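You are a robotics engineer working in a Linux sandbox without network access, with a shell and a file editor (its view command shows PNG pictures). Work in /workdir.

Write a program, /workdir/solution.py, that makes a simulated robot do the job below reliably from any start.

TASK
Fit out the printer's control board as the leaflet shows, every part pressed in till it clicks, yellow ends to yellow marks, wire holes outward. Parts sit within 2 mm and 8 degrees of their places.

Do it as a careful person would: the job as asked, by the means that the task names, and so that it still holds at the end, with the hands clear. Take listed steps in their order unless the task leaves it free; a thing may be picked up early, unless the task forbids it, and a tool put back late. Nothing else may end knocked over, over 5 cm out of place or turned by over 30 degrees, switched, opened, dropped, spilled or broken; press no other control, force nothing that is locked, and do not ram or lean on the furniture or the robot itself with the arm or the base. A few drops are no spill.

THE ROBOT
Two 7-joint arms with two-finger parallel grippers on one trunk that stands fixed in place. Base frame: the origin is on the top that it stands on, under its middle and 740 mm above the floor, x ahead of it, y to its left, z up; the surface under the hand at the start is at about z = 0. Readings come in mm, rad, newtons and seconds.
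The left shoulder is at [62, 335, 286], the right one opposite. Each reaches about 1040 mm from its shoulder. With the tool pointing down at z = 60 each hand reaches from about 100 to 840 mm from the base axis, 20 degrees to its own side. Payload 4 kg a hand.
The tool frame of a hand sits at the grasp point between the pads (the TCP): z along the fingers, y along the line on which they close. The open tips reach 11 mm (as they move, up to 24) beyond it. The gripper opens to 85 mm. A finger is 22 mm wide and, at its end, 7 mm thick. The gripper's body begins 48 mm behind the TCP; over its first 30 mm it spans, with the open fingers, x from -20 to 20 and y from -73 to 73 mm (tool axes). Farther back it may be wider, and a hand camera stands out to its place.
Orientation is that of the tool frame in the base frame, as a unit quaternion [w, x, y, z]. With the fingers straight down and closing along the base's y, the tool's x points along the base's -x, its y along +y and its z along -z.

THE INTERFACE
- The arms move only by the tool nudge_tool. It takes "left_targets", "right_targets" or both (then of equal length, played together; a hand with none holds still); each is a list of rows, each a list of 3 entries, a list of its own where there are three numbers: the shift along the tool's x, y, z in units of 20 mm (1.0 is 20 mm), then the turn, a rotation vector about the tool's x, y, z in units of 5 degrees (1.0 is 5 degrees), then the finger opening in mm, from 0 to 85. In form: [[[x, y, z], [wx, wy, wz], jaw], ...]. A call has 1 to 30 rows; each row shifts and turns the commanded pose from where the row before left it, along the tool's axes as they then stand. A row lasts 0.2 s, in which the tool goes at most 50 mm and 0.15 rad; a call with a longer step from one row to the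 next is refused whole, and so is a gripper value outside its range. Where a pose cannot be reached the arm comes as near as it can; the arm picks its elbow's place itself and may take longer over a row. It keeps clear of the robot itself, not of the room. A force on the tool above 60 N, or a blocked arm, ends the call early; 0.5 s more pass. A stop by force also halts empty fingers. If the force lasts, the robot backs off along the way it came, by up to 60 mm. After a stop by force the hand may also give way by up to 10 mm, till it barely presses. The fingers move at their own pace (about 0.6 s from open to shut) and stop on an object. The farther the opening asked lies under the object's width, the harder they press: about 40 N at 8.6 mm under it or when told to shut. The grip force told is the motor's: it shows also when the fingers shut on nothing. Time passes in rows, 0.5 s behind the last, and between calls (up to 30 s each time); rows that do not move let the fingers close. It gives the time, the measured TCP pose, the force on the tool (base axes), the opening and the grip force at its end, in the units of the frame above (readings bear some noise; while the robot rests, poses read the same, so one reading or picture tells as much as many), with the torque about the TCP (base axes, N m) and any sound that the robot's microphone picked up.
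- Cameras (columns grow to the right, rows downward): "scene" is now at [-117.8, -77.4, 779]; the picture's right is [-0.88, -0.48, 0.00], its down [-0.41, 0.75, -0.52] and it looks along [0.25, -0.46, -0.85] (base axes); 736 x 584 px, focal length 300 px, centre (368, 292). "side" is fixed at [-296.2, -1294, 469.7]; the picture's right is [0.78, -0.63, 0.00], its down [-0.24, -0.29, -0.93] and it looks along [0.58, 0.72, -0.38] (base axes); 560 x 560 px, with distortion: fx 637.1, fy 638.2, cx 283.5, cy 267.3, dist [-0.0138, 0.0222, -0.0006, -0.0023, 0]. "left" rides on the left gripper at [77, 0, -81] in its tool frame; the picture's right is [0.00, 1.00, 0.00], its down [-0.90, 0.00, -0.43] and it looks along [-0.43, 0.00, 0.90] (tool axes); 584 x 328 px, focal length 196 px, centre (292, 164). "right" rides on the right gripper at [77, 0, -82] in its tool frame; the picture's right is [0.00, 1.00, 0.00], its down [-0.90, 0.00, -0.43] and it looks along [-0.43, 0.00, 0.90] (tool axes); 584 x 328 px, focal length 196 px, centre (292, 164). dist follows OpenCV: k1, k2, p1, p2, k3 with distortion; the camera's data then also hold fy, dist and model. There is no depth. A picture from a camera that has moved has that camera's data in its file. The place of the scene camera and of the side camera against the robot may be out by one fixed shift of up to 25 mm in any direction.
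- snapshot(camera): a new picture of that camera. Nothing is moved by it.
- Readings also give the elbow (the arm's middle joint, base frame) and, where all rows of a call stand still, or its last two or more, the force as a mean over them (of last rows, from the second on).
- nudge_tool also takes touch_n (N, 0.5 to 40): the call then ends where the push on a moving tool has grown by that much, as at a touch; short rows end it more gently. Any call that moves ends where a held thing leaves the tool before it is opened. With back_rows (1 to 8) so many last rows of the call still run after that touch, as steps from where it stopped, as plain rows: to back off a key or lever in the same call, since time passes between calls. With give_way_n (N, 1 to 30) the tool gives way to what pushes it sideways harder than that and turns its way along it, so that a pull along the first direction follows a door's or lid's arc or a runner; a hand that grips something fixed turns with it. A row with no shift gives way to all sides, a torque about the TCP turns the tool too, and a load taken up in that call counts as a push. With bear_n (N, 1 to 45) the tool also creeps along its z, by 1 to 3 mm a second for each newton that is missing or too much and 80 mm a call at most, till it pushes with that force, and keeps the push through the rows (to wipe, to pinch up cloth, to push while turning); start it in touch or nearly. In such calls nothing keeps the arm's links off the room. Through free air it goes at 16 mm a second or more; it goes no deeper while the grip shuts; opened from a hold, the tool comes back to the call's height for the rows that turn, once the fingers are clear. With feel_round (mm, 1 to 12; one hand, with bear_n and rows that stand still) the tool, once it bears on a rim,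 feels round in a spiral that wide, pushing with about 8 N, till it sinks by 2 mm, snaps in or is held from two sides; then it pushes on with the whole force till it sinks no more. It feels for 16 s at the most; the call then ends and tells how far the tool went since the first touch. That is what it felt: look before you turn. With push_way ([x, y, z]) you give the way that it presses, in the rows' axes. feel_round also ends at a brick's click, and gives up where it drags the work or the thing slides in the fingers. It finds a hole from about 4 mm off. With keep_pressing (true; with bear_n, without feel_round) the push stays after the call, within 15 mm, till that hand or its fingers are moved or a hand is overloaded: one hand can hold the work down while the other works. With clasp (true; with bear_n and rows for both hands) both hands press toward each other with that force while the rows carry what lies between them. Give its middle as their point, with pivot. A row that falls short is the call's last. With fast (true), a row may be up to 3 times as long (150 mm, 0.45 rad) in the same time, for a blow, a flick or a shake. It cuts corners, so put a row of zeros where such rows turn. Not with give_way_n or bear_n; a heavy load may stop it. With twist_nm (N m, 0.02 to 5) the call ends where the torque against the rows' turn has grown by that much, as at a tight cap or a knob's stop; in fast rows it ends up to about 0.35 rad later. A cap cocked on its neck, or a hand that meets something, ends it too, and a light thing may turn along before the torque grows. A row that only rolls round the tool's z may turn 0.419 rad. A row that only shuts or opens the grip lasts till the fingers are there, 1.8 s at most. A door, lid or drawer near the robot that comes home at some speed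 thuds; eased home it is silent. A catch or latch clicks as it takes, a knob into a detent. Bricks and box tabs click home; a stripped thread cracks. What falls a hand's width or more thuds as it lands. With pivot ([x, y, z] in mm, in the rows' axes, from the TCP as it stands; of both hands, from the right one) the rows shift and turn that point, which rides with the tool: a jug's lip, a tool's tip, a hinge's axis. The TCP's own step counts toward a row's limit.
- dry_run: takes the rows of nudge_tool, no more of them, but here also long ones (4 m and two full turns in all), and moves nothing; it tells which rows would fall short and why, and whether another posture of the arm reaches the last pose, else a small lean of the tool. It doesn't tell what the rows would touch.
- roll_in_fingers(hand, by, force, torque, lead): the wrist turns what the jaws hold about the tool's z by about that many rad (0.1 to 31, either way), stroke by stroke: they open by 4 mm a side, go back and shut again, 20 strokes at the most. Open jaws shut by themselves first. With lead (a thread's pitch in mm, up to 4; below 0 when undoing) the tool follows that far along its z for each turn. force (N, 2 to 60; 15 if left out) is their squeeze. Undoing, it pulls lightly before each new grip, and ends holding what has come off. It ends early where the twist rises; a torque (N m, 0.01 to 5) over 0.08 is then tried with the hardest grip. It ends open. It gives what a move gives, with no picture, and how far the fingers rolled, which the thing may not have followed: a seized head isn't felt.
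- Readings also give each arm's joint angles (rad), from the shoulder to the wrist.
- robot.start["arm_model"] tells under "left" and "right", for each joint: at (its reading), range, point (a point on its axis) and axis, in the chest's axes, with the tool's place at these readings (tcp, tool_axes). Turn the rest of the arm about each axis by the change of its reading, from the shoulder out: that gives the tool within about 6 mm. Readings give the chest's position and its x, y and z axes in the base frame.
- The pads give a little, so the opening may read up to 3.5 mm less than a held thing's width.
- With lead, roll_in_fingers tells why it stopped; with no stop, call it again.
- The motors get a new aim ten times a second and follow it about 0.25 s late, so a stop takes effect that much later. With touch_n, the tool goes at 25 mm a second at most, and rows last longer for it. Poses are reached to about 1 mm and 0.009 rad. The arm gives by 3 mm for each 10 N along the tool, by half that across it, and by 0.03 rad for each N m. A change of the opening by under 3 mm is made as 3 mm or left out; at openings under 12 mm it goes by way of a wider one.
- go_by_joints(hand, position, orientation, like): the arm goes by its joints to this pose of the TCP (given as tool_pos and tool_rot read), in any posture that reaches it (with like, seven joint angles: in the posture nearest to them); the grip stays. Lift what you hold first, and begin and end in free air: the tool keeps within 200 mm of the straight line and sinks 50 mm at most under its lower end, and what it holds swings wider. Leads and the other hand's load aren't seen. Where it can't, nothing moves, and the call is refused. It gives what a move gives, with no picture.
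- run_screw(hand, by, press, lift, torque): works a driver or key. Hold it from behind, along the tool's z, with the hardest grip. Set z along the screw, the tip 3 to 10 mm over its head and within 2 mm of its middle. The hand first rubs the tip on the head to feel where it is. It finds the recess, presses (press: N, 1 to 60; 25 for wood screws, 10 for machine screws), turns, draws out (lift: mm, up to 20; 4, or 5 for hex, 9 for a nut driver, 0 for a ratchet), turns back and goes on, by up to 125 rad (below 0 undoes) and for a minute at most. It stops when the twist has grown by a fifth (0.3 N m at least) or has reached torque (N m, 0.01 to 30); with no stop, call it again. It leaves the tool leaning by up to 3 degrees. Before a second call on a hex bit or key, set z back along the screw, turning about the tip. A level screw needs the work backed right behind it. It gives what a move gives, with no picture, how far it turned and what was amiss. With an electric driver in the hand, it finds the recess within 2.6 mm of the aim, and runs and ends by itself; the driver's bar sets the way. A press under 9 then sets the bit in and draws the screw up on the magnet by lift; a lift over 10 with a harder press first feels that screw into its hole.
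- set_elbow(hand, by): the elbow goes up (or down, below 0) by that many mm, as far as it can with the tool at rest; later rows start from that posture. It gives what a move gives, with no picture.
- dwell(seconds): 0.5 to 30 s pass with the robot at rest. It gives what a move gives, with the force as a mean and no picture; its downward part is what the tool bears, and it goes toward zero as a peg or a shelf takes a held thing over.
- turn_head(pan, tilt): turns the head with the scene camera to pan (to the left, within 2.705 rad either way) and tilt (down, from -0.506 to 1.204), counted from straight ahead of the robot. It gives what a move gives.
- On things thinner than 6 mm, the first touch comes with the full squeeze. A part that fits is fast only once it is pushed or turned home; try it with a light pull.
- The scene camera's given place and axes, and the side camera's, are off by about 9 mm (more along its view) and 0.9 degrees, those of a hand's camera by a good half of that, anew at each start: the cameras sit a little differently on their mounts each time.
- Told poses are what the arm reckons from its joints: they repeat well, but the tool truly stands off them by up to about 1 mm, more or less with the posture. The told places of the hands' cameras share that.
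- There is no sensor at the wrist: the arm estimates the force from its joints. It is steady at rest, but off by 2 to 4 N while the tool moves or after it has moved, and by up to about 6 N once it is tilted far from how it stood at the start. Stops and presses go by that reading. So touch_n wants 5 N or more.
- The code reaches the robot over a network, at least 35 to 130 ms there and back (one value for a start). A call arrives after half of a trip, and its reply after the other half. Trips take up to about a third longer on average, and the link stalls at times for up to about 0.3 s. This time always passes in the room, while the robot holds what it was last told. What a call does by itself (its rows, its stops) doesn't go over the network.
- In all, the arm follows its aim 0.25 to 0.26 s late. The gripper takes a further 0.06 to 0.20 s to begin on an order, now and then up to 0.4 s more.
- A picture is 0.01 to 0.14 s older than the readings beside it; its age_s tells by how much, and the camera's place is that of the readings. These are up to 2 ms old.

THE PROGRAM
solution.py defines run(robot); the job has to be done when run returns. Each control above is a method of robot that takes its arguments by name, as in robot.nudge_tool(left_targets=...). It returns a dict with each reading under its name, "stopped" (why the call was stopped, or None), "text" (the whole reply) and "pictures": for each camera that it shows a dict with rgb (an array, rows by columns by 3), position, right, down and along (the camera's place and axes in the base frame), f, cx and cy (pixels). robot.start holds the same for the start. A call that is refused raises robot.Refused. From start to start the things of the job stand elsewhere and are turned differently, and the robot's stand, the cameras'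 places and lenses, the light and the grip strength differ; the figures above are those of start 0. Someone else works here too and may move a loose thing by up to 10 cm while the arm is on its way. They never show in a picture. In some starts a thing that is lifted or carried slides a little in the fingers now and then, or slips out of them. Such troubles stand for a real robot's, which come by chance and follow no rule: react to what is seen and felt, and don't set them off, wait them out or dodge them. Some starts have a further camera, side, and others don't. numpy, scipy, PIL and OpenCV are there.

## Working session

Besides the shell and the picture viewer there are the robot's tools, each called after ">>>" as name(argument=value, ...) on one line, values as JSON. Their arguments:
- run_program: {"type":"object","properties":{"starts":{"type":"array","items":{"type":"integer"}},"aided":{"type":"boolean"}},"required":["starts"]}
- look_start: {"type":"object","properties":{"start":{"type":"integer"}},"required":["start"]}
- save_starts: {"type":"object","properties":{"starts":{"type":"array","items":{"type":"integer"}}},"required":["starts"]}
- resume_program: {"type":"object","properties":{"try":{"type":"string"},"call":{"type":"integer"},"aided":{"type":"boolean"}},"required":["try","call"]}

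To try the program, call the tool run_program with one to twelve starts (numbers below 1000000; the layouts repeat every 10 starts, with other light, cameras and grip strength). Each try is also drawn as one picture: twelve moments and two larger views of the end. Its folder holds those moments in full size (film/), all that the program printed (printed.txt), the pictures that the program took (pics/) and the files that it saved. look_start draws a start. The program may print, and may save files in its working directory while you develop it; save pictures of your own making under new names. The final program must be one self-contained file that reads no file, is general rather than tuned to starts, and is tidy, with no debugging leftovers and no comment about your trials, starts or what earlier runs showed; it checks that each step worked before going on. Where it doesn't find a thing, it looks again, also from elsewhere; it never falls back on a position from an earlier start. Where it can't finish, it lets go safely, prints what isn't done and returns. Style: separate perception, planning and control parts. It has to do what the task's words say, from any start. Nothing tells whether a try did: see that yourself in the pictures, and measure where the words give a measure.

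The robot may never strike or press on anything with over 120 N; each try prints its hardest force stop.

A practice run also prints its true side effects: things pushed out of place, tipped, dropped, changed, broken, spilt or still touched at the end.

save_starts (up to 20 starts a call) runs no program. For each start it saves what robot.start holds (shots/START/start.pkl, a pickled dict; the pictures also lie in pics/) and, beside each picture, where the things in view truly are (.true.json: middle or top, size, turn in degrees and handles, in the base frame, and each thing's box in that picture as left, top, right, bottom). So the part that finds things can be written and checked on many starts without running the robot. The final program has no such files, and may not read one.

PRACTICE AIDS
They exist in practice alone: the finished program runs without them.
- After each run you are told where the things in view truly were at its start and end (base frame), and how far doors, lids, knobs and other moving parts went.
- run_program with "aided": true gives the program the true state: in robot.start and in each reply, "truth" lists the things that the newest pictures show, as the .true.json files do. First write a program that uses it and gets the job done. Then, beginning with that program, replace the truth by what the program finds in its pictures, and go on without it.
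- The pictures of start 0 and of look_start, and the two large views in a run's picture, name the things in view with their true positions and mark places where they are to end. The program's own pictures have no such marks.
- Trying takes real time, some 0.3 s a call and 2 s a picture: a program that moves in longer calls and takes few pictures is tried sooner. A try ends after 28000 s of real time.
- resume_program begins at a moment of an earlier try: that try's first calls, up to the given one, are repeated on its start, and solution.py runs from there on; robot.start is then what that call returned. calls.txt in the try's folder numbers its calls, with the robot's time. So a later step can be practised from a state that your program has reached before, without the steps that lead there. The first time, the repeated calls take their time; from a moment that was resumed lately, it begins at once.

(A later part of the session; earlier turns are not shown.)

View /workdir/runs/002_start1/pics/000_scene.png

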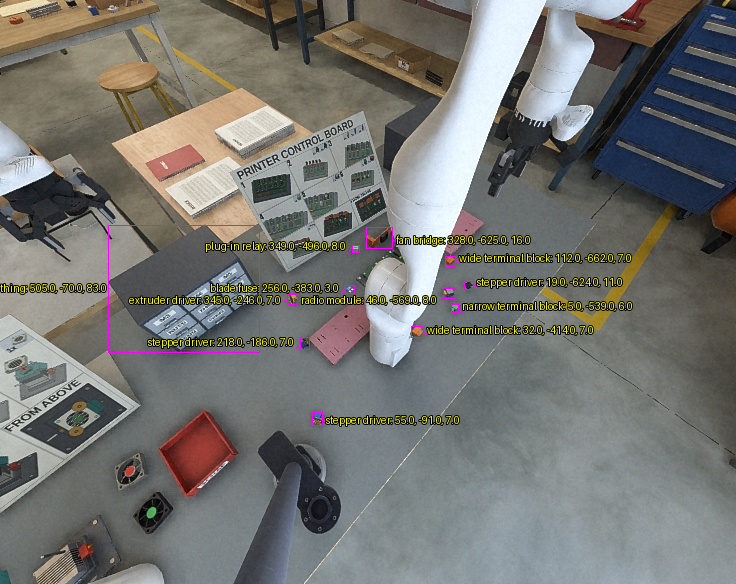

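View /workdir/runs/002_start1/pics/000_right.png

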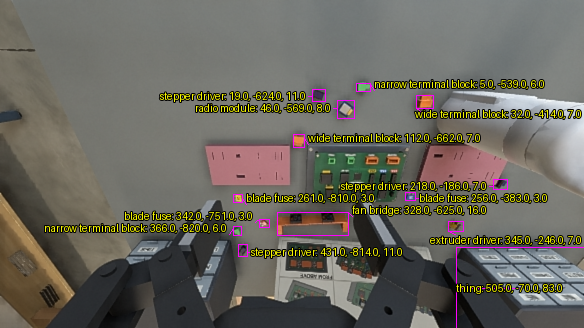

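View /workdir/runs/002_start1/pics/000_side.png

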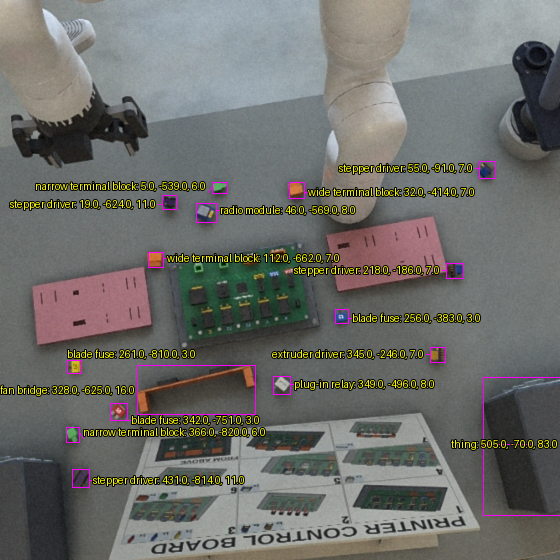

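```bash
cd /workdir; cat > listtruth.py <<'E'
import json,glob,sys
for s in map(int,sys.argv[1:]):
    seen={}
    for f in sorted(glob.glob(f'shots/{s}/pics/*.true.json')):
        d=json.load(open(f))
        for t in d['things']:
            k=(t['name'],tuple(t.get('centre',t.get('top',[]))))
            seen[k]=t
    print('START',s)
    for k in sorted(seen):
        t=dict(seen[k]); t.pop('box',None)
        print('  ',' '.join(f'{v}' if a=='name' else f'{a}={v}' for a,v in t.items()))
E
python3 listtruth.py 0 1 2 3 4 5 6 7 8 9 10
```

```text
START 0
   blade fuse centre=[181.0, -902.0, 3.0] size=[6.0, 19.0, 20.0] yaw=-89.0 tilt=87 foot_top_z=[-1.0, 6.0]
   blade fuse centre=[358.0, -499.0, 3.0] size=[6.0, 19.0, 20.0] yaw=-17.0 tilt=87 foot_top_z=[-1.0, 6.0]
   blade fuse centre=[375.0, -690.0, 3.0] size=[6.0, 19.0, 20.0] yaw=108.0 tilt=87 foot_top_z=[-1.0, 6.0]
   extruder driver centre=[333.0, -113.0, 7.0] size=[15.0, 20.0, 22.0] yaw=-85.0 tilt=100 foot_top_z=[-2.0, 17.0]
   fan bridge centre=[383.0, -822.0, 16.0] size=[176.0, 32.0, 39.0] yaw=-95.0 tilt=90 foot_top_z=[0.0, 32.0]
   narrow terminal block centre=[114.0, -608.0, 6.0] size=[12.0, 14.0, 22.0] yaw=147.0 tilt=90 foot_top_z=[0.0, 12.0]
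   narrow terminal block centre=[346.0, -608.0, 6.0] size=[12.0, 14.0, 22.0] yaw=30.0 tilt=90 foot_top_z=[0.0, 12.0]
   parts holder centre=[220.0, -720.0, 7.0] size=[180.0, 96.0, 13.0] yaw=-90.0 tilt=0 foot_top_z=[0.0, 13.0]
   plug-in relay centre=[92.0, -133.0, 8.0] size=[16.0, 19.0, 22.0] yaw=-164.0 tilt=90 foot_top_z=[0.0, 16.0]
   radio module centre=[45.0, -510.0, 8.0] size=[25.0, 26.0, 16.0] yaw=140.0 tilt=0 foot_top_z=[0.0, 16.0]
   stepper driver centre=[322.0, -328.0, 11.0] size=[15.0, 20.0, 22.0] yaw=50.0 tilt=180 foot_top_z=[0.0, 22.0]
   stepper driver centre=[408.0, -408.0, 11.0] size=[15.0, 20.0, 22.0] yaw=83.0 tilt=180 foot_top_z=[0.0, 22.0]
   stepper driver centre=[417.0, -192.0, 7.0] size=[15.0, 20.0, 22.0] yaw=49.0 tilt=100 foot_top_z=[-2.0, 17.0]
   stepper driver centre=[424.0, -365.0, 7.0] size=[15.0, 20.0, 22.0] yaw=24.0 tilt=100 foot_top_z=[-2.0, 17.0]
   wide terminal block centre=[89.0, -889.0, 7.0] size=[22.0, 14.0, 22.0] yaw=110.0 tilt=90 foot_top_z=[0.0, 14.0]
   wide terminal block centre=[367.0, -305.0, 7.0] size=[22.0, 14.0, 22.0] yaw=-101.0 tilt=90 foot_top_z=[0.0, 14.0]
START 1
   blade fuse centre=[256.0, -383.0, 3.0] size=[6.0, 19.0, 20.0] yaw=179.0 tilt=87 foot_top_z=[-1.0, 6.0]
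   blade fuse centre=[261.0, -810.0, 3.0] size=[6.0, 19.0, 20.0] yaw=-93.0 tilt=87 foot_top_z=[-1.0, 6.0]
   blade fuse centre=[342.0, -751.0, 3.0] size=[6.0, 19.0, 20.0] yaw=-54.0 tilt=87 foot_top_z=[-1.0, 6.0]
   extruder driver centre=[345.0, -246.0, 7.0] size=[15.0, 20.0, 22.0] yaw=77.0 tilt=100 foot_top_z=[-2.0, 17.0]
   fan bridge centre=[328.0, -625.0, 16.0] size=[176.0, 32.0, 39.0] yaw=-87.0 tilt=90 foot_top_z=[0.0, 32.0]
   narrow terminal block centre=[5.0, -539.0, 6.0] size=[12.0, 14.0, 22.0] yaw=94.0 tilt=90 foot_top_z=[0.0, 12.0]
   narrow terminal block centre=[366.0, -820.0, 6.0] size=[12.0, 14.0, 22.0] yaw=19.0 tilt=90 foot_top_z=[0.0, 12.0]
   plug-in relay centre=[349.0, -496.0, 8.0] size=[16.0, 19.0, 22.0] yaw=-48.0 tilt=90 foot_top_z=[0.0, 16.0]
   radio module centre=[46.0, -569.0, 8.0] size=[25.0, 26.0, 16.0] yaw=148.0 tilt=0 foot_top_z=[0.0, 16.0]
   stepper driver centre=[19.0, -624.0, 11.0] size=[15.0, 20.0, 22.0] yaw=-20.0 tilt=180 foot_top_z=[0.0, 22.0]
   stepper driver centre=[55.0, -91.0, 7.0] size=[15.0, 20.0, 22.0] yaw=119.0 tilt=100 foot_top_z=[-2.0, 17.0]
   stepper driver centre=[218.0, -186.0, 7.0] size=[15.0, 20.0, 22.0] yaw=-101.0 tilt=100 foot_top_z=[-2.0, 17.0]
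   stepper driver centre=[431.0, -814.0, 11.0] size=[15.0, 20.0, 22.0] yaw=-129.0 tilt=180 foot_top_z=[0.0, 22.0]
   thing centre=[505.0, -70.0, 83.0] size=[249.0, 170.0, 165.0] yaw=90.0 tilt=0 foot_top_z=[0.0, 165.0]
   wide terminal block centre=[32.0, -414.0, 7.0] size=[22.0, 14.0, 22.0] yaw=93.0 tilt=90 foot_top_z=[0.0, 14.0]
   wide terminal block centre=[112.0, -662.0, 7.0] size=[22.0, 14.0, 22.0] yaw=-99.0 tilt=90 foot_top_z=[0.0, 14.0]
START 2
   blade fuse centre=[96.0, -395.0, 3.0] size=[6.0, 19.0, 20.0] yaw=143.0 tilt=87 foot_top_z=[-1.0, 6.0]
   blade fuse centre=[127.0, -42.0, 3.0] size=[6.0, 19.0, 20.0] yaw=-173.0 tilt=87 foot_top_z=[-1.0, 6.0]
   blade fuse centre=[148.0, -395.0, 3.0] size=[6.0, 19.0, 20.0] yaw=29.0 tilt=87 foot_top_z=[-1.0, 6.0]
   extruder driver centre=[126.0, 142.0, 7.0] size=[15.0, 20.0, 22.0] yaw=161.0 tilt=100 foot_top_z=[-2.0, 17.0]
   fan bridge centre=[334.0, -499.0, 20.0] size=[176.0, 32.0, 39.0] yaw=-90.0 tilt=0 foot_top_z=[0.0, 39.0]
   narrow terminal block centre=[355.0, -655.0, 6.0] size=[12.0, 14.0, 22.0] yaw=152.0 tilt=90 foot_top_z=[0.0, 12.0]
   narrow terminal block centre=[389.0, -181.0, 6.0] size=[12.0, 14.0, 22.0] yaw=104.0 tilt=90 foot_top_z=[0.0, 12.0]
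   plug-in relay centre=[133.0, -190.0, 8.0] size=[16.0, 19.0, 22.0] yaw=79.0 tilt=90 foot_top_z=[0.0, 16.0]
   radio module centre=[160.0, -656.0, 8.0] size=[25.0, 26.0, 16.0] yaw=46.0 tilt=0 foot_top_z=[0.0, 16.0]
   stepper driver centre=[130.0, -297.0, 11.0] size=[15.0, 20.0, 22.0] yaw=-73.0 tilt=180 foot_top_z=[0.0, 22.0]
   stepper driver centre=[346.0, -282.0, 11.0] size=[15.0, 20.0, 22.0] yaw=-130.0 tilt=180 foot_top_z=[0.0, 22.0]
   stepper driver centre=[372.0, -69.0, 7.0] size=[15.0, 20.0, 22.0] yaw=-14.0 tilt=100 foot_top_z=[-2.0, 17.0]
   stepper driver centre=[373.0, -98.0, 7.0] size=[15.0, 20.0, 22.0] yaw=26.0 tilt=100 foot_top_z=[-2.0, 17.0]
   thing centre=[525.0, -720.0, 83.0] size=[249.0, 170.0, 165.0] yaw=90.0 tilt=0 foot_top_z=[0.0, 165.0]
   wide terminal block centre=[98.0, -122.0, 7.0] size=[22.0, 14.0, 22.0] yaw=68.0 tilt=90 foot_top_z=[0.0, 14.0]
   wide terminal block centre=[450.0, -563.0, 7.0] size=[22.0, 14.0, 22.0] yaw=-34.0 tilt=90 foot_top_z=[0.0, 14.0]
START 3
   blade fuse centre=[337.0, -35.0, 3.0] size=[6.0, 19.0, 20.0] yaw=133.0 tilt=87 foot_top_z=[-1.0, 6.0]
   blade fuse centre=[361.0, -349.0, 3.0] size=[6.0, 19.0, 20.0] yaw=127.0 tilt=87 foot_top_z=[-1.0, 6.0]
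   extruder driver centre=[100.0, 106.0, 7.0] size=[15.0, 20.0, 22.0] yaw=-18.0 tilt=100 foot_top_z=[-2.0, 17.0]
   fan bridge centre=[319.0, -482.0, 16.0] size=[176.0, 32.0, 39.0] yaw=89.0 tilt=90 foot_top_z=[0.0, 32.0]
   leaflet centre=[538.0, -89.0, 133.0] size=[420.0, 193.0, 265.0] yaw=-85.0 tilt=0 foot_top_z=[0.0, 265.0]
   narrow terminal block centre=[354.0, -287.0, 6.0] size=[12.0, 14.0, 22.0] yaw=-6.0 tilt=90 foot_top_z=[0.0, 12.0]
   narrow terminal block centre=[387.0, 7.0, 6.0] size=[12.0, 14.0, 22.0] yaw=-88.0 tilt=90 foot_top_z=[0.0, 12.0]
   plug-in relay centre=[106.0, -208.0, 8.0] size=[16.0, 19.0, 22.0] yaw=90.0 tilt=90 foot_top_z=[0.0, 16.0]
   radio module centre=[62.0, -198.0, 8.0] size=[25.0, 26.0, 16.0] yaw=-70.0 tilt=0 foot_top_z=[0.0, 16.0]
   stepper driver centre=[65.0, -97.0, 7.0] size=[15.0, 20.0, 22.0] yaw=60.0 tilt=100 foot_top_z=[-2.0, 17.0]
   stepper driver centre=[78.0, -144.0, 11.0] size=[15.0, 20.0, 22.0] yaw=159.0 tilt=180 foot_top_z=[0.0, 22.0]
   stepper driver centre=[349.0, -132.0, 11.0] size=[15.0, 20.0, 22.0] yaw=84.0 tilt=180 foot_top_z=[0.0, 22.0]
   stepper driver centre=[399.0, -196.0, 7.0] size=[15.0, 20.0, 22.0] yaw=65.0 tilt=100 foot_top_z=[-2.0, 17.0]
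   thing centre=[524.0, -620.0, 83.0] size=[249.0, 170.0, 165.0] yaw=90.0 tilt=0 foot_top_z=[0.0, 165.0]
   wide terminal block centre=[222.0, -58.0, 10.0] size=[22.0, 14.0, 22.0] yaw=151.0 tilt=107 foot_top_z=[0.0, 20.0]
   wide terminal block centre=[299.0, -343.0, 7.0] size=[22.0, 14.0, 22.0] yaw=-35.0 tilt=90 foot_top_z=[0.0, 14.0]
START 4
   blade fuse centre=[220.0, -543.0, 3.0] size=[6.0, 19.0, 20.0] yaw=-169.0 tilt=87 foot_top_z=[-1.0, 6.0]
   blade fuse centre=[351.0, -561.0, 3.0] size=[6.0, 19.0, 20.0] yaw=-81.0 tilt=87 foot_top_z=[-1.0, 6.0]
   blade fuse centre=[373.0, 136.0, 3.0] size=[6.0, 19.0, 20.0] yaw=-115.0 tilt=87 foot_top_z=[-1.0, 6.0]
   extruder driver centre=[312.0, 124.0, 7.0] size=[15.0, 20.0, 22.0] yaw=-70.0 tilt=100 foot_top_z=[-2.0, 17.0]
   fan bridge centre=[360.0, -428.0, 16.0] size=[176.0, 32.0, 39.0] yaw=75.0 tilt=90 foot_top_z=[0.0, 32.0]
   leaflet centre=[498.0, -106.0, 133.0] size=[420.0, 193.0, 265.0] yaw=-91.0 tilt=0 foot_top_z=[0.0, 265.0]
   narrow terminal block centre=[321.0, 200.0, 6.0] size=[12.0, 14.0, 22.0] yaw=175.0 tilt=90 foot_top_z=[0.0, 12.0]
   narrow terminal block centre=[362.0, -291.0, 6.0] size=[12.0, 14.0, 22.0] yaw=155.0 tilt=90 foot_top_z=[0.0, 12.0]
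   plug-in relay centre=[103.0, 136.0, 8.0] size=[16.0, 19.0, 22.0] yaw=-55.0 tilt=90 foot_top_z=[0.0, 16.0]
   radio module centre=[140.0, -112.0, 8.0] size=[25.0, 26.0, 16.0] yaw=-90.0 tilt=0 foot_top_z=[0.0, 16.0]
   stepper driver centre=[81.0, -32.0, 11.0] size=[15.0, 20.0, 22.0] yaw=149.0 tilt=180 foot_top_z=[0.0, 22.0]
   stepper driver centre=[185.0, -63.0, 13.0] size=[15.0, 20.0, 22.0] yaw=72.0 tilt=69 foot_top_z=[-1.0, 26.0]
   stepper driver centre=[289.0, 10.0, 7.0] size=[15.0, 20.0, 22.0] yaw=148.0 tilt=100 foot_top_z=[-2.0, 17.0]
   stepper driver centre=[316.0, -261.0, 15.0] size=[15.0, 20.0, 22.0] yaw=115.0 tilt=100 foot_top_z=[6.0, 25.0]
   thing centre=[525.0, -620.0, 83.0] size=[249.0, 170.0, 165.0] yaw=90.0 tilt=0 foot_top_z=[0.0, 165.0]
   wide terminal block centre=[360.0, -193.0, 7.0] size=[22.0, 14.0, 22.0] yaw=-138.0 tilt=90 foot_top_z=[0.0, 14.0]
START 5
   blade fuse centre=[27.0, -169.0, 3.0] size=[6.0, 19.0, 20.0] yaw=122.0 tilt=87 foot_top_z=[-1.0, 6.0]
   blade fuse centre=[29.0, -821.0, 3.0] size=[6.0, 19.0, 20.0] yaw=142.0 tilt=87 foot_top_z=[-1.0, 6.0]
   blade fuse centre=[277.0, -384.0, 3.0] size=[6.0, 19.0, 20.0] yaw=17.0 tilt=87 foot_top_z=[-1.0, 6.0]
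   extruder driver centre=[-13.0, -227.0, 7.0] size=[15.0, 20.0, 22.0] yaw=139.0 tilt=100 foot_top_z=[-2.0, 17.0]
   fan bridge centre=[320.0, -797.0, 16.0] size=[176.0, 32.0, 39.0] yaw=90.0 tilt=90 foot_top_z=[0.0, 32.0]
   narrow terminal block centre=[-16.0, -365.0, 6.0] size=[12.0, 14.0, 22.0] yaw=-20.0 tilt=90 foot_top_z=[0.0, 12.0]
   narrow terminal block centre=[269.0, -791.0, 6.0] size=[12.0, 14.0, 22.0] yaw=111.0 tilt=90 foot_top_z=[0.0, 12.0]
   plug-in relay centre=[320.0, -397.0, 8.0] size=[16.0, 19.0, 22.0] yaw=175.0 tilt=90 foot_top_z=[0.0, 16.0]
   radio module centre=[57.0, -513.0, 8.0] size=[25.0, 26.0, 16.0] yaw=-116.0 tilt=0 foot_top_z=[0.0, 16.0]
   stepper driver centre=[39.0, -777.0, 11.0] size=[15.0, 20.0, 22.0] yaw=-99.0 tilt=180 foot_top_z=[0.0, 22.0]
   stepper driver centre=[63.0, -581.0, 11.0] size=[15.0, 20.0, 22.0] yaw=127.0 tilt=180 foot_top_z=[0.0, 22.0]
   stepper driver centre=[88.0, -97.0, 7.0] size=[15.0, 20.0, 22.0] yaw=-170.0 tilt=100 foot_top_z=[-2.0, 17.0]
   stepper driver centre=[141.0, -421.0, 15.0] size=[15.0, 20.0, 22.0] yaw=41.0 tilt=100 foot_top_z=[6.0, 25.0]
   thing centre=[505.0, -70.0, 83.0] size=[249.0, 170.0, 165.0] yaw=90.0 tilt=0 foot_top_z=[0.0, 165.0]
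   wide terminal block centre=[75.0, -702.0, 7.0] size=[22.0, 14.0, 22.0] yaw=-127.0 tilt=90 foot_top_z=[0.0, 14.0]
   wide terminal block centre=[306.0, -585.0, 7.0] size=[22.0, 14.0, 22.0] yaw=-86.0 tilt=90 foot_top_z=[0.0, 14.0]
START 6
   blade fuse centre=[64.0, -521.0, 3.0] size=[6.0, 19.0, 20.0] yaw=17.0 tilt=87 foot_top_z=[-1.0, 6.0]
   blade fuse centre=[203.0, -652.0, 6.0] size=[6.0, 19.0, 20.0] yaw=-70.0 tilt=108 foot_top_z=[0.0, 12.0]
   blade fuse centre=[306.0, -630.0, 3.0] size=[6.0, 19.0, 20.0] yaw=50.0 tilt=87 foot_top_z=[-1.0, 6.0]
   extruder driver centre=[272.0, -255.0, 7.0] size=[15.0, 20.0, 22.0] yaw=-98.0 tilt=100 foot_top_z=[-2.0, 17.0]
   fan bridge centre=[320.0, -752.0, 16.0] size=[176.0, 32.0, 39.0] yaw=-85.0 tilt=90 foot_top_z=[0.0, 32.0]
   narrow terminal block centre=[4.0, -570.0, 6.0] size=[12.0, 14.0, 22.0] yaw=-2.0 tilt=90 foot_top_z=[0.0, 12.0]
   narrow terminal block centre=[19.0, -667.0, 6.0] size=[12.0, 14.0, 22.0] yaw=-91.0 tilt=90 foot_top_z=[0.0, 12.0]
   plug-in relay centre=[279.0, -490.0, 8.0] size=[16.0, 19.0, 22.0] yaw=-84.0 tilt=90 foot_top_z=[0.0, 16.0]
   radio module centre=[270.0, -584.0, 12.0] size=[25.0, 26.0, 16.0] yaw=165.0 tilt=21 foot_top_z=[0.0, 23.0]
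   stepper driver centre=[52.0, -470.0, 11.0] size=[15.0, 20.0, 22.0] yaw=41.0 tilt=180 foot_top_z=[0.0, 22.0]
   stepper driver centre=[54.0, -410.0, 7.0] size=[15.0, 20.0, 22.0] yaw=51.0 tilt=100 foot_top_z=[-2.0, 17.0]
   stepper driver centre=[239.0, -309.0, 7.0] size=[15.0, 20.0, 22.0] yaw=153.0 tilt=100 foot_top_z=[-2.0, 17.0]
   stepper driver centre=[346.0, -506.0, 11.0] size=[15.0, 20.0, 22.0] yaw=-74.0 tilt=180 foot_top_z=[0.0, 22.0]
   thing centre=[505.0, -70.0, 83.0] size=[249.0, 170.0, 165.0] yaw=90.0 tilt=0 foot_top_z=[0.0, 165.0]
   wide terminal block centre=[41.0, -746.0, 7.0] size=[22.0, 14.0, 22.0] yaw=-100.0 tilt=90 foot_top_z=[0.0, 14.0]
   wide terminal block centre=[299.0, -418.0, 7.0] size=[22.0, 14.0, 22.0] yaw=137.0 tilt=90 foot_top_z=[0.0, 14.0]
START 7
   blade fuse centre=[147.0, -167.0, 3.0] size=[6.0, 19.0, 20.0] yaw=-135.0 tilt=87 foot_top_z=[-1.0, 6.0]
   blade fuse centre=[299.0, -465.0, 3.0] size=[6.0, 19.0, 20.0] yaw=92.0 tilt=87 foot_top_z=[-1.0, 6.0]
   blade fuse centre=[375.0, -451.0, 3.0] size=[6.0, 19.0, 20.0] yaw=93.0 tilt=87 foot_top_z=[-1.0, 6.0]
   extruder driver centre=[109.0, 2.0, 7.0] size=[15.0, 20.0, 22.0] yaw=119.0 tilt=100 foot_top_z=[-2.0, 17.0]
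   fan bridge centre=[43.0, -482.0, 16.0] size=[176.0, 32.0, 39.0] yaw=-93.0 tilt=90 foot_top_z=[0.0, 32.0]
   narrow terminal block centre=[329.0, 102.0, 6.0] size=[12.0, 14.0, 22.0] yaw=-55.0 tilt=90 foot_top_z=[0.0, 12.0]
   narrow terminal block centre=[355.0, -174.0, 6.0] size=[12.0, 14.0, 22.0] yaw=-107.0 tilt=90 foot_top_z=[0.0, 12.0]
   plug-in relay centre=[93.0, 45.0, 8.0] size=[16.0, 19.0, 22.0] yaw=-19.0 tilt=90 foot_top_z=[0.0, 16.0]
   radio module centre=[389.0, -334.0, 8.0] size=[25.0, 26.0, 16.0] yaw=-31.0 tilt=0 foot_top_z=[0.0, 16.0]
   stepper driver centre=[106.0, 161.0, 7.0] size=[15.0, 20.0, 22.0] yaw=-85.0 tilt=100 foot_top_z=[-2.0, 17.0]
   stepper driver centre=[326.0, -113.0, 11.0] size=[15.0, 20.0, 22.0] yaw=131.0 tilt=180 foot_top_z=[0.0, 22.0]
   stepper driver centre=[398.0, 41.0, 7.0] size=[15.0, 20.0, 22.0] yaw=85.0 tilt=100 foot_top_z=[-2.0, 17.0]
   stepper driver centre=[439.0, -415.0, 11.0] size=[15.0, 20.0, 22.0] yaw=-122.0 tilt=180 foot_top_z=[0.0, 22.0]
   thing centre=[525.0, -620.0, 83.0] size=[249.0, 170.0, 165.0] yaw=90.0 tilt=0 foot_top_z=[0.0, 165.0]
   wide terminal block centre=[105.0, -210.0, 7.0] size=[22.0, 14.0, 22.0] yaw=154.0 tilt=90 foot_top_z=[0.0, 14.0]
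   wide terminal block centre=[395.0, -123.0, 7.0] size=[22.0, 14.0, 22.0] yaw=-136.0 tilt=90 foot_top_z=[0.0, 14.0]
START 8
   blade fuse centre=[303.0, -70.0, 11.0] size=[6.0, 19.0, 20.0] yaw=176.0 tilt=87 foot_top_z=[7.0, 14.0]
   blade fuse centre=[350.0, -167.0, 3.0] size=[6.0, 19.0, 20.0] yaw=79.0 tilt=87 foot_top_z=[-1.0, 6.0]
   blade fuse centre=[380.0, -485.0, 3.0] size=[6.0, 19.0, 20.0] yaw=90.0 tilt=87 foot_top_z=[-1.0, 6.0]
   extruder driver centre=[112.0, -222.0, 7.0] size=[15.0, 20.0, 22.0] yaw=-85.0 tilt=100 foot_top_z=[-2.0, 17.0]
   fan bridge centre=[307.0, -430.0, 20.0] size=[176.0, 32.0, 39.0] yaw=-85.0 tilt=0 foot_top_z=[0.0, 39.0]
   narrow terminal block centre=[129.0, -265.0, 6.0] size=[12.0, 14.0, 22.0] yaw=-10.0 tilt=90 foot_top_z=[0.0, 12.0]
   narrow terminal block centre=[141.0, -385.0, 6.0] size=[12.0, 14.0, 22.0] yaw=-74.0 tilt=90 foot_top_z=[0.0, 12.0]
   plug-in relay centre=[131.0, 171.0, 8.0] size=[16.0, 19.0, 22.0] yaw=29.0 tilt=90 foot_top_z=[0.0, 16.0]
   radio module centre=[336.0, -287.0, 8.0] size=[25.0, 26.0, 16.0] yaw=90.0 tilt=0 foot_top_z=[0.0, 16.0]
   stepper driver centre=[117.0, -147.0, 11.0] size=[15.0, 20.0, 22.0] yaw=-22.0 tilt=180 foot_top_z=[0.0, 22.0]
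   stepper driver centre=[134.0, -71.0, 7.0] size=[15.0, 20.0, 22.0] yaw=16.0 tilt=100 foot_top_z=[-2.0, 17.0]
   stepper driver centre=[206.0, -311.0, 11.0] size=[15.0, 20.0, 22.0] yaw=-170.0 tilt=180 foot_top_z=[0.0, 22.0]
   stepper driver centre=[355.0, -41.0, 7.0] size=[15.0, 20.0, 22.0] yaw=164.0 tilt=100 foot_top_z=[-2.0, 17.0]
   thing centre=[524.0, -620.0, 83.0] size=[249.0, 170.0, 165.0] yaw=90.0 tilt=0 foot_top_z=[0.0, 165.0]
   wide terminal block centre=[395.0, -340.0, 7.0] size=[22.0, 14.0, 22.0] yaw=-104.0 tilt=90 foot_top_z=[0.0, 14.0]
   wide terminal block centre=[405.0, -190.0, 7.0] size=[22.0, 14.0, 22.0] yaw=-110.0 tilt=90 foot_top_z=[0.0, 14.0]
START 9
   blade fuse centre=[44.0, -252.0, 3.0] size=[6.0, 19.0, 20.0] yaw=-162.0 tilt=87 foot_top_z=[-1.0, 6.0]
   blade fuse centre=[251.0, -604.0, 3.0] size=[6.0, 19.0, 20.0] yaw=-84.0 tilt=87 foot_top_z=[-1.0, 6.0]
   blade fuse centre=[347.0, 13.0, 3.0] size=[6.0, 19.0, 20.0] yaw=165.0 tilt=87 foot_top_z=[-1.0, 6.0]
   extruder driver centre=[151.0, -114.0, 7.0] size=[15.0, 20.0, 22.0] yaw=76.0 tilt=100 foot_top_z=[-2.0, 17.0]
   fan bridge centre=[371.0, -547.0, 16.0] size=[176.0, 32.0, 39.0] yaw=-72.0 tilt=90 foot_top_z=[0.0, 32.0]
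   leaflet centre=[541.0, -163.0, 133.0] size=[420.0, 193.0, 265.0] yaw=-94.0 tilt=0 foot_top_z=[0.0, 265.0]
   narrow terminal block centre=[306.0, 75.0, 6.0] size=[12.0, 14.0, 22.0] yaw=87.0 tilt=90 foot_top_z=[0.0, 12.0]
   narrow terminal block centre=[358.0, -185.0, 6.0] size=[12.0, 14.0, 22.0] yaw=154.0 tilt=90 foot_top_z=[0.0, 12.0]
   plug-in relay centre=[141.0, 207.0, 8.0] size=[16.0, 19.0, 22.0] yaw=74.0 tilt=90 foot_top_z=[0.0, 16.0]
   radio module centre=[243.0, -350.0, 16.0] size=[25.0, 26.0, 16.0] yaw=89.0 tilt=0 foot_top_z=[8.0, 24.0]
   stepper driver centre=[62.0, -26.0, 7.0] size=[15.0, 20.0, 22.0] yaw=-135.0 tilt=100 foot_top_z=[-2.0, 17.0]
   stepper driver centre=[329.0, -255.0, 11.0] size=[15.0, 20.0, 22.0] yaw=-117.0 tilt=180 foot_top_z=[0.0, 22.0]
   stepper driver centre=[336.0, -83.0, 7.0] size=[15.0, 20.0, 22.0] yaw=-161.0 tilt=100 foot_top_z=[-2.0, 17.0]
   stepper driver centre=[395.0, -118.0, 11.0] size=[15.0, 20.0, 22.0] yaw=44.0 tilt=180 foot_top_z=[0.0, 22.0]
   wide terminal block centre=[334.0, 141.0, 7.0] size=[22.0, 14.0, 22.0] yaw=-4.0 tilt=90 foot_top_z=[0.0, 14.0]
   wide terminal block centre=[385.0, -252.0, 7.0] size=[22.0, 14.0, 22.0] yaw=122.0 tilt=90 foot_top_z=[0.0, 14.0]
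START 10
   blade fuse centre=[182.0, -902.0, 3.0] size=[6.0, 19.0, 20.0] yaw=-89.0 tilt=87 foot_top_z=[-1.0, 6.0]
   blade fuse centre=[358.0, -498.0, 3.0] size=[6.0, 19.0, 20.0] yaw=-17.0 tilt=87 foot_top_z=[-1.0, 6.0]
   blade fuse centre=[375.0, -690.0, 3.0] size=[6.0, 19.0, 20.0] yaw=108.0 tilt=87 foot_top_z=[-1.0, 6.0]
   extruder driver centre=[333.0, -113.0, 7.0] size=[15.0, 20.0, 22.0] yaw=-85.0 tilt=100 foot_top_z=[-2.0, 17.0]
   fan bridge centre=[383.0, -822.0, 16.0] size=[176.0, 32.0, 39.0] yaw=-95.0 tilt=90 foot_top_z=[0.0, 32.0]
   narrow terminal block centre=[114.0, -608.0, 6.0] size=[12.0, 14.0, 22.0] yaw=147.0 tilt=90 foot_top_z=[0.0, 12.0]
   narrow terminal block centre=[347.0, -608.0, 6.0] size=[12.0, 14.0, 22.0] yaw=30.0 tilt=90 foot_top_z=[0.0, 12.0]
   plug-in relay centre=[92.0, -133.0, 8.0] size=[16.0, 19.0, 22.0] yaw=-164.0 tilt=90 foot_top_z=[0.0, 16.0]
   radio module centre=[46.0, -510.0, 8.0] size=[25.0, 26.0, 16.0] yaw=140.0 tilt=0 foot_top_z=[0.0, 16.0]
   stepper driver centre=[322.0, -328.0, 11.0] size=[15.0, 20.0, 22.0] yaw=50.0 tilt=180 foot_top_z=[0.0, 22.0]
   stepper driver centre=[408.0, -408.0, 11.0] size=[15.0, 20.0, 22.0] yaw=83.0 tilt=180 foot_top_z=[0.0, 22.0]
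   stepper driver centre=[417.0, -192.0, 7.0] size=[15.0, 20.0, 22.0] yaw=49.0 tilt=100 foot_top_z=[-2.0, 17.0]
   stepper driver centre=[424.0, -365.0, 7.0] size=[15.0, 20.0, 22.0] yaw=24.0 tilt=100 foot_top_z=[-2.0, 17.0]
   thing centre=[555.0, -20.0, 83.0] size=[249.0, 170.0, 165.0] yaw=90.0 tilt=0 foot_top_z=[0.0, 165.0]
   wide terminal block centre=[89.0, -889.0, 7.0] size=[22.0, 14.0, 22.0] yaw=110.0 tilt=90 foot_top_z=[0.0, 14.0]
   wide terminal block centre=[367.0, -305.0, 7.0] size=[22.0, 14.0, 22.0] yaw=-101.0 tilt=90 foot_top_z=[0.0, 14.0]
```

```bash
cd /workdir; cat > solution.py <<'E'
import numpy as np, time, os, sys
from scipy.spatial.transform import Rotation as Ro
def q2R(q): return Ro.from_quat([q[1],q[2],q[3],q[0]]).as_matrix()
def R2q(R):
    x,y,z,w=Ro.from_matrix(R).as_quat(); return [w,x,y,z]
DOWN=np.diag([-1.,1,-1])
def Rz(a): return Ro.from_euler('z',a,degrees=True).as_matrix()
def Ry(a): return Ro.from_euler('y',a,degrees=True).as_matrix()
def Rx(a): return Ro.from_euler('x',a,degrees=True).as_matrix()
class B:
    def __init__(s,robot): s.r=robot; s.last=robot.start
    def pose(s,h): return np.array(s.last[h+'_tool_pos']),q2R(s.last[h+'_tool_rot'])
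    def move(s,h,p,R,jaw=85,**kw):
        p0,R0=s.pose(h); p=np.array(p,float)
        rv=Ro.from_matrix(R0.T@R).as_rotvec()
        n=int(max(np.linalg.norm(p-p0)/45,np.linalg.norm(rv)/0.14))+1
        rows=[];Rc=R0
        for i in range(n):
            rows.append([list(Rc.T@(p-p0)/n/20),list(np.degrees(rv/n)/5),jaw]); Rc=Rc@Ro.from_rotvec(rv/n).as_matrix()
        t=time.time()
        s.last=s.r.nudge_tool(**{h+'_targets':rows},**kw)
        p1,R1=s.pose(h)
        print('move',h,p,'err',(p1-p).round(2),np.degrees(Ro.from_matrix(R1@R.T).as_rotvec()).round(2),'pics',list(s.last.get('pictures',{})),s.last['stopped'],round(time.time()-t,1))
def run(robot):
    b=B(robot)
    print(os.getcwd(),os.listdir('.'),os.path.exists('/workdir/listtruth.py'),dir(robot))
    print(robot.start.get('truth'))
    b.move('right',[230,-490,200],DOWN)
    print(b.last['text'])
    print(b.last.keys())
    r=robot.snapshot(camera='right'); print(r['text'],r.keys())
    b.move('right',[230,-490,90],DOWN)
    robot.snapshot(camera='right')
    b.move('right',[220,-490,50],Ry(25)@DOWN)
    robot.snapshot(camera='right')
    b.move('right',[230,-490,200],DOWN)
    for y in (-560,-430,-330):
      for x,z in ((400,200),(360,110)):
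        b.move('right',[x,y,z],Ry(-30)@DOWN)
        robot.snapshot(camera='right')
    b.move('right',[230,-490,200],DOWN)
E
```

```text
(no output)
```

>>> run_program(starts=[0], aided=true)

```text
start 0: the program ran to its end; ended at 20 s after 20 calls; force stops 0; side effects: none; picture: runs/003_start0/film.png
truly, at the start (base frame, mm): stepper driver middle [417.0, -192.0, 7.0], turned 49.0 degrees; stepper driver middle [424.0, -365.0, 7.0], turned 24.0 degrees; stepper driver middle [408.0, -408.0, 11.0], turned 83.0 degrees; stepper driver middle [322.0, -328.0, 11.0], turned 50.0 degrees; extruder driver middle [333.0, -113.0, 7.0], turned -85.0 degrees; blade fuse middle [375.0, -690.0, 3.0], turned 108.0 degrees; blade fuse middle [358.0, -499.0, 3.0], turned -17.0 degrees; blade fuse middle [181.0, -902.0, 3.0], turned -89.0 degrees; wide terminal block middle [367.0, -305.0, 7.0], turned -101.0 degrees; wide terminal block middle [89.0, -889.0, 7.0], turned 110.0 degrees; narrow terminal block middle [114.0, -608.0, 6.0], turned 147.0 degrees; narrow terminal block middle [346.0, -608.0, 6.0], turned 30.0 degrees; plug-in relay middle [92.0, -133.0, 8.0], turned -164.0 degrees; radio module middle [45.0, -510.0, 8.0], turned 140.0 degrees; fan bridge middle [383.0, -822.0, 16.0], turned -95.0 degrees; parts holder middle [220.0, -720.0, 7.0], turned -90.0 degrees
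truly, at the end (base frame, mm): stepper driver middle [417.0, -192.0, 7.0], turned 49.0 degrees; stepper driver middle [424.0, -365.0, 7.0], turned 24.0 degrees; stepper driver middle [408.0, -408.0, 11.0], turned 83.0 degrees; stepper driver middle [322.0, -328.0, 11.0], turned 50.0 degrees; extruder driver middle [333.0, -113.0, 7.0], turned -85.0 degrees; blade fuse middle [375.0, -690.0, 3.0], turned 108.0 degrees; blade fuse middle [358.0, -499.0, 3.0], turned -17.0 degrees; blade fuse middle [181.0, -902.0, 3.0], turned -89.0 degrees; wide terminal block middle [367.0, -305.0, 7.0], turned -101.0 degrees; wide terminal block middle [89.0, -889.0, 7.0], turned 110.0 degrees; narrow terminal block middle [114.0, -608.0, 6.0], turned 147.0 degrees; narrow terminal block middle [346.0, -608.0, 6.0], turned 30.0 degrees; plug-in relay middle [92.0, -133.0, 8.0], turned -164.0 degrees; radio module middle [45.0, -510.0, 8.0], turned 140.0 degrees; fan bridge middle [383.0, -822.0, 16.0], turned -95.0 degrees; thing middle [555.0, -20.0, 83.0], turned 90.0 degrees
, 'size': [176.0, 32.0, 39.0], 'yaw': -95.0, 'tilt': 90, 'foot_top_z': [0.0, 32.0]}, {'name': 'parts holder', 'centre': [220.0, -720.0, 7.0], 'size': [180.0, 96.0, 13.0], 'yaw': -90.0, 'tilt': 0, 'foot_top_z': [0.0, 13.0]}]
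move right [ 230. -490.  200.] err [-0.1  0.3 -0.5] [-0.23  0.    0.  ] pics [] None 1.1
t: 2.1
left_tool_pos: [459.7, -18.2, 359.1]
left_tool_rot: [0.0, 0.0, 1.0, -0.001]
left_wrist_force: [0.0, 0.0, 0.0]
left_moment: [0.0, 0.0, 0.0]
left_finger_gap: 85.0
left_grip_force: 0.1
left_joint angles: [0.445, 0.602, -0.595, 0.944, 0.325, 1.672, 2.222]
left_elbow: [274.9, 234.1, 634.9]
right_tool_pos: [229.9, -489.7, 199.5]
right_tool_rot: [0.0, 0.0, 1.0, -0.002]
right_wrist_force: [-0.2, -0.9, 0.8]
right_moment: [0.1, -0.14, 0.04]
right_finger_gap: 85.0
right_grip_force: 0.1
right_joint angles: [-0.602, -0.035, 0.154, 2.283, 0.009, 0.89, -2.393]
right_elbow: [45.9, -327.0, 706.1]
right joints allow a turn about the tool's z of: [0.524, -5.411]
chest position: [0.1, 0.1, 285.7]
chest axes: [[1.0, 0.0, 0.0], [0.0, 1.0, 0.0], [0.0, 0.0, 1.0]]
head pan, tilt: [-1.072, 1.019]
dict_keys(['stopped', 'text', 't', 'left_tool_pos', 'left_tool_rot', 'left_wrist_force', 'left_moment', 'left_finger_gap', 'left_grip_force', 'left_joint angles', 'left_elbow', 'right_tool_pos', 'right_tool_rot', 'right_wrist_force', 'right_moment', 'right_finger_gap', 'right_grip_force', 'right_joint angles', 'right_elbow', "right joints allow a turn about the tool's z of", 'chest position', 'chest axes', 'head pan, tilt', 'truth', 'pictures'])
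taken dict_keys(['stopped', 'text', 'taken', 'truth', 'pictures'])
move right [ 230. -490.   90.] err [-0.3  0.   0.6] [0.34 0.   0.  ] pics [] None 0.7
move right [ 220. -490.   50.] err [0.2 0.2 0. ] [ 0.   -0.04  0.  ] pics [] None 0.6
move right [ 230. -490.  200.] err [-0.1  0.7 -0.3] [ 0.11 -0.11  0.  ] pics [] None 0.6
move right [ 400. -560.  200.] err [ 0.9 -0.2  0.2] [-0.03  0.34  0.11] pics [] None 0.8
move right [ 360. -560.  110.] err [-0.2  0.  -0.3] [-0.09  0.09  0.33] pics [] None 0.6
move right [ 400. -430.  200.] err [ 0.8 -0.5  0.2] [-0.02 -0.02 -0.36] pics [] None 0.7
move right [ 360. -430.  110.] err [22.3 -0.1 48.9] [ 0.12 -0.38 -0.44] pics [] None 0.9
move right [ 400. -330.  200.] err [-0.2 -0.2  0.1] [-0.14 -0.13  0.08] pics [] None 1.3
move right [ 360. -330.  110.] err [30.1 -0.1 67.6] [0.13 0.34 0.39] pics [] None 0.9
move right [ 230. -490.  200.] err [-0.6  0.2  0.5] [ 0.11 -0.34 -0.11] pics [] None 1.2
```

```bash
cd /workdir; ls runs/003_start0 runs/003_start0/*/; head -c 700 runs/003_start0/printed.txt; echo; cat runs/003_start0/calls.txt | cut -c1-200
cat > mont.py <<'E'
import sys,cv2,numpy as np
# mont.py out cols scale files...
out,cols,sc=sys.argv[1],int(sys.argv[2]),float(sys.argv[3])
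ims=[cv2.resize(cv2.imread(f),None,fx=sc,fy=sc,interpolation=cv2.INTER_CUBIC) for f in sys.argv[4:]]
h=max(i.shape[0] for i in ims);w=max(i.shape[1] for i in ims)
rows=(len(ims)+cols-1)//cols
M=np.zeros((rows*h,cols*w,3),np.uint8)
for k,i in enumerate(ims):
    cv2.putText(i,sys.argv[4+k].split('/')[-1][:-4],(3,14),0,0.5,(0,255,255),1)
    M[k//cols*h:k//cols*h+i.shape[0],k%cols*w:k%cols*w+i.shape[1]]=i
cv2.imwrite(out,M)
E
```

```text
runs/003_start0:
calls.txt
film
film.png
pics
printed.txt
solution.py

runs/003_start0/film/:
00_0s.png
01_0s.png
02_6s.png
03_6s.png
04_6s.png
05_11s.png
06_11s.png
07_17s.png
08_17s.png
09_17s.png
10_20s.png
11_20s.png

runs/003_start0/pics/:
000_left.json
000_left.png
000_right.json
000_right.png
000_scene.json
000_scene.png
000_side.json
000_side.png
002_right.json
002_right.png
004_right.json
004_right.png
006_right.json
006_right.png
010_right.json
010_right.png
012_right.json
012_right.png
015_right.json
015_right.png
017_right.json
017_right.png
019_right.json
019_right.png
022_right.json
022_right.png
/workdir/runs/003_start0 ['.link', 'solution.py', 'printed.txt', 'pics'] True ['Refused', '__class__', '__delattr__', '__dict__', '__dir__', '__doc__', '__eq__', '__firstlineno__', '__format__', '__ge__', '__getattr__', '__getattribute__', '__getstate__', '__gt__', '__hash__', '__init__', '__init_subclass__', '__le__', '__lt__', '__module__', '__ne__', '__new__', '__reduce__', '__reduce_ex__', '__repr__', '__setattr__', '__sizeof__', '__static_attributes__', '__str__', '__subclasshook__', '__weakref__', '_answer', '_n', 'start']
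[{'name': 'stepper driver', 'centre': [417.0, -192.0, 7.0], 'size': [15.0, 20.0, 22.0], 'yaw': 49.0, 'tilt': 100, 'foot_top_z': [-2.0, 17.0]}, {'name': 'stepper driv
1 2.1 s nudge_tool
2 2.2 s snapshot
3 3.3 s nudge_tool
4 3.4 s snapshot
5 4.7 s nudge_tool
6 4.8 s snapshot
7 6.3 s nudge_tool
8 7.9 s nudge_tool
9 8.0 s snapshot
10 9.4 s nudge_tool
11 9.5 s snapshot
12 11.3 s nudge_tool
13 11.4 s snapshot
14 13.2 s nudge_tool
15 13.3 s snapshot
16 15.8 s nudge_tool
17 15.8 s snapshot
18 17.1 s nudge_tool
19 17.2 s snapshot
20 20.0 s nudge_tool
```

```bash
cd /workdir; P=runs/003_start0/pics; python3 mont.py pics/a.png 1 2.2 $P/004_right.png $P/006_right.png;  python3 mont.py pics/b.png 2 1.5 $P/010_right.png $P/015_right.png $P/017_right.png $P/019_right.png
```

```text
(no output)
```

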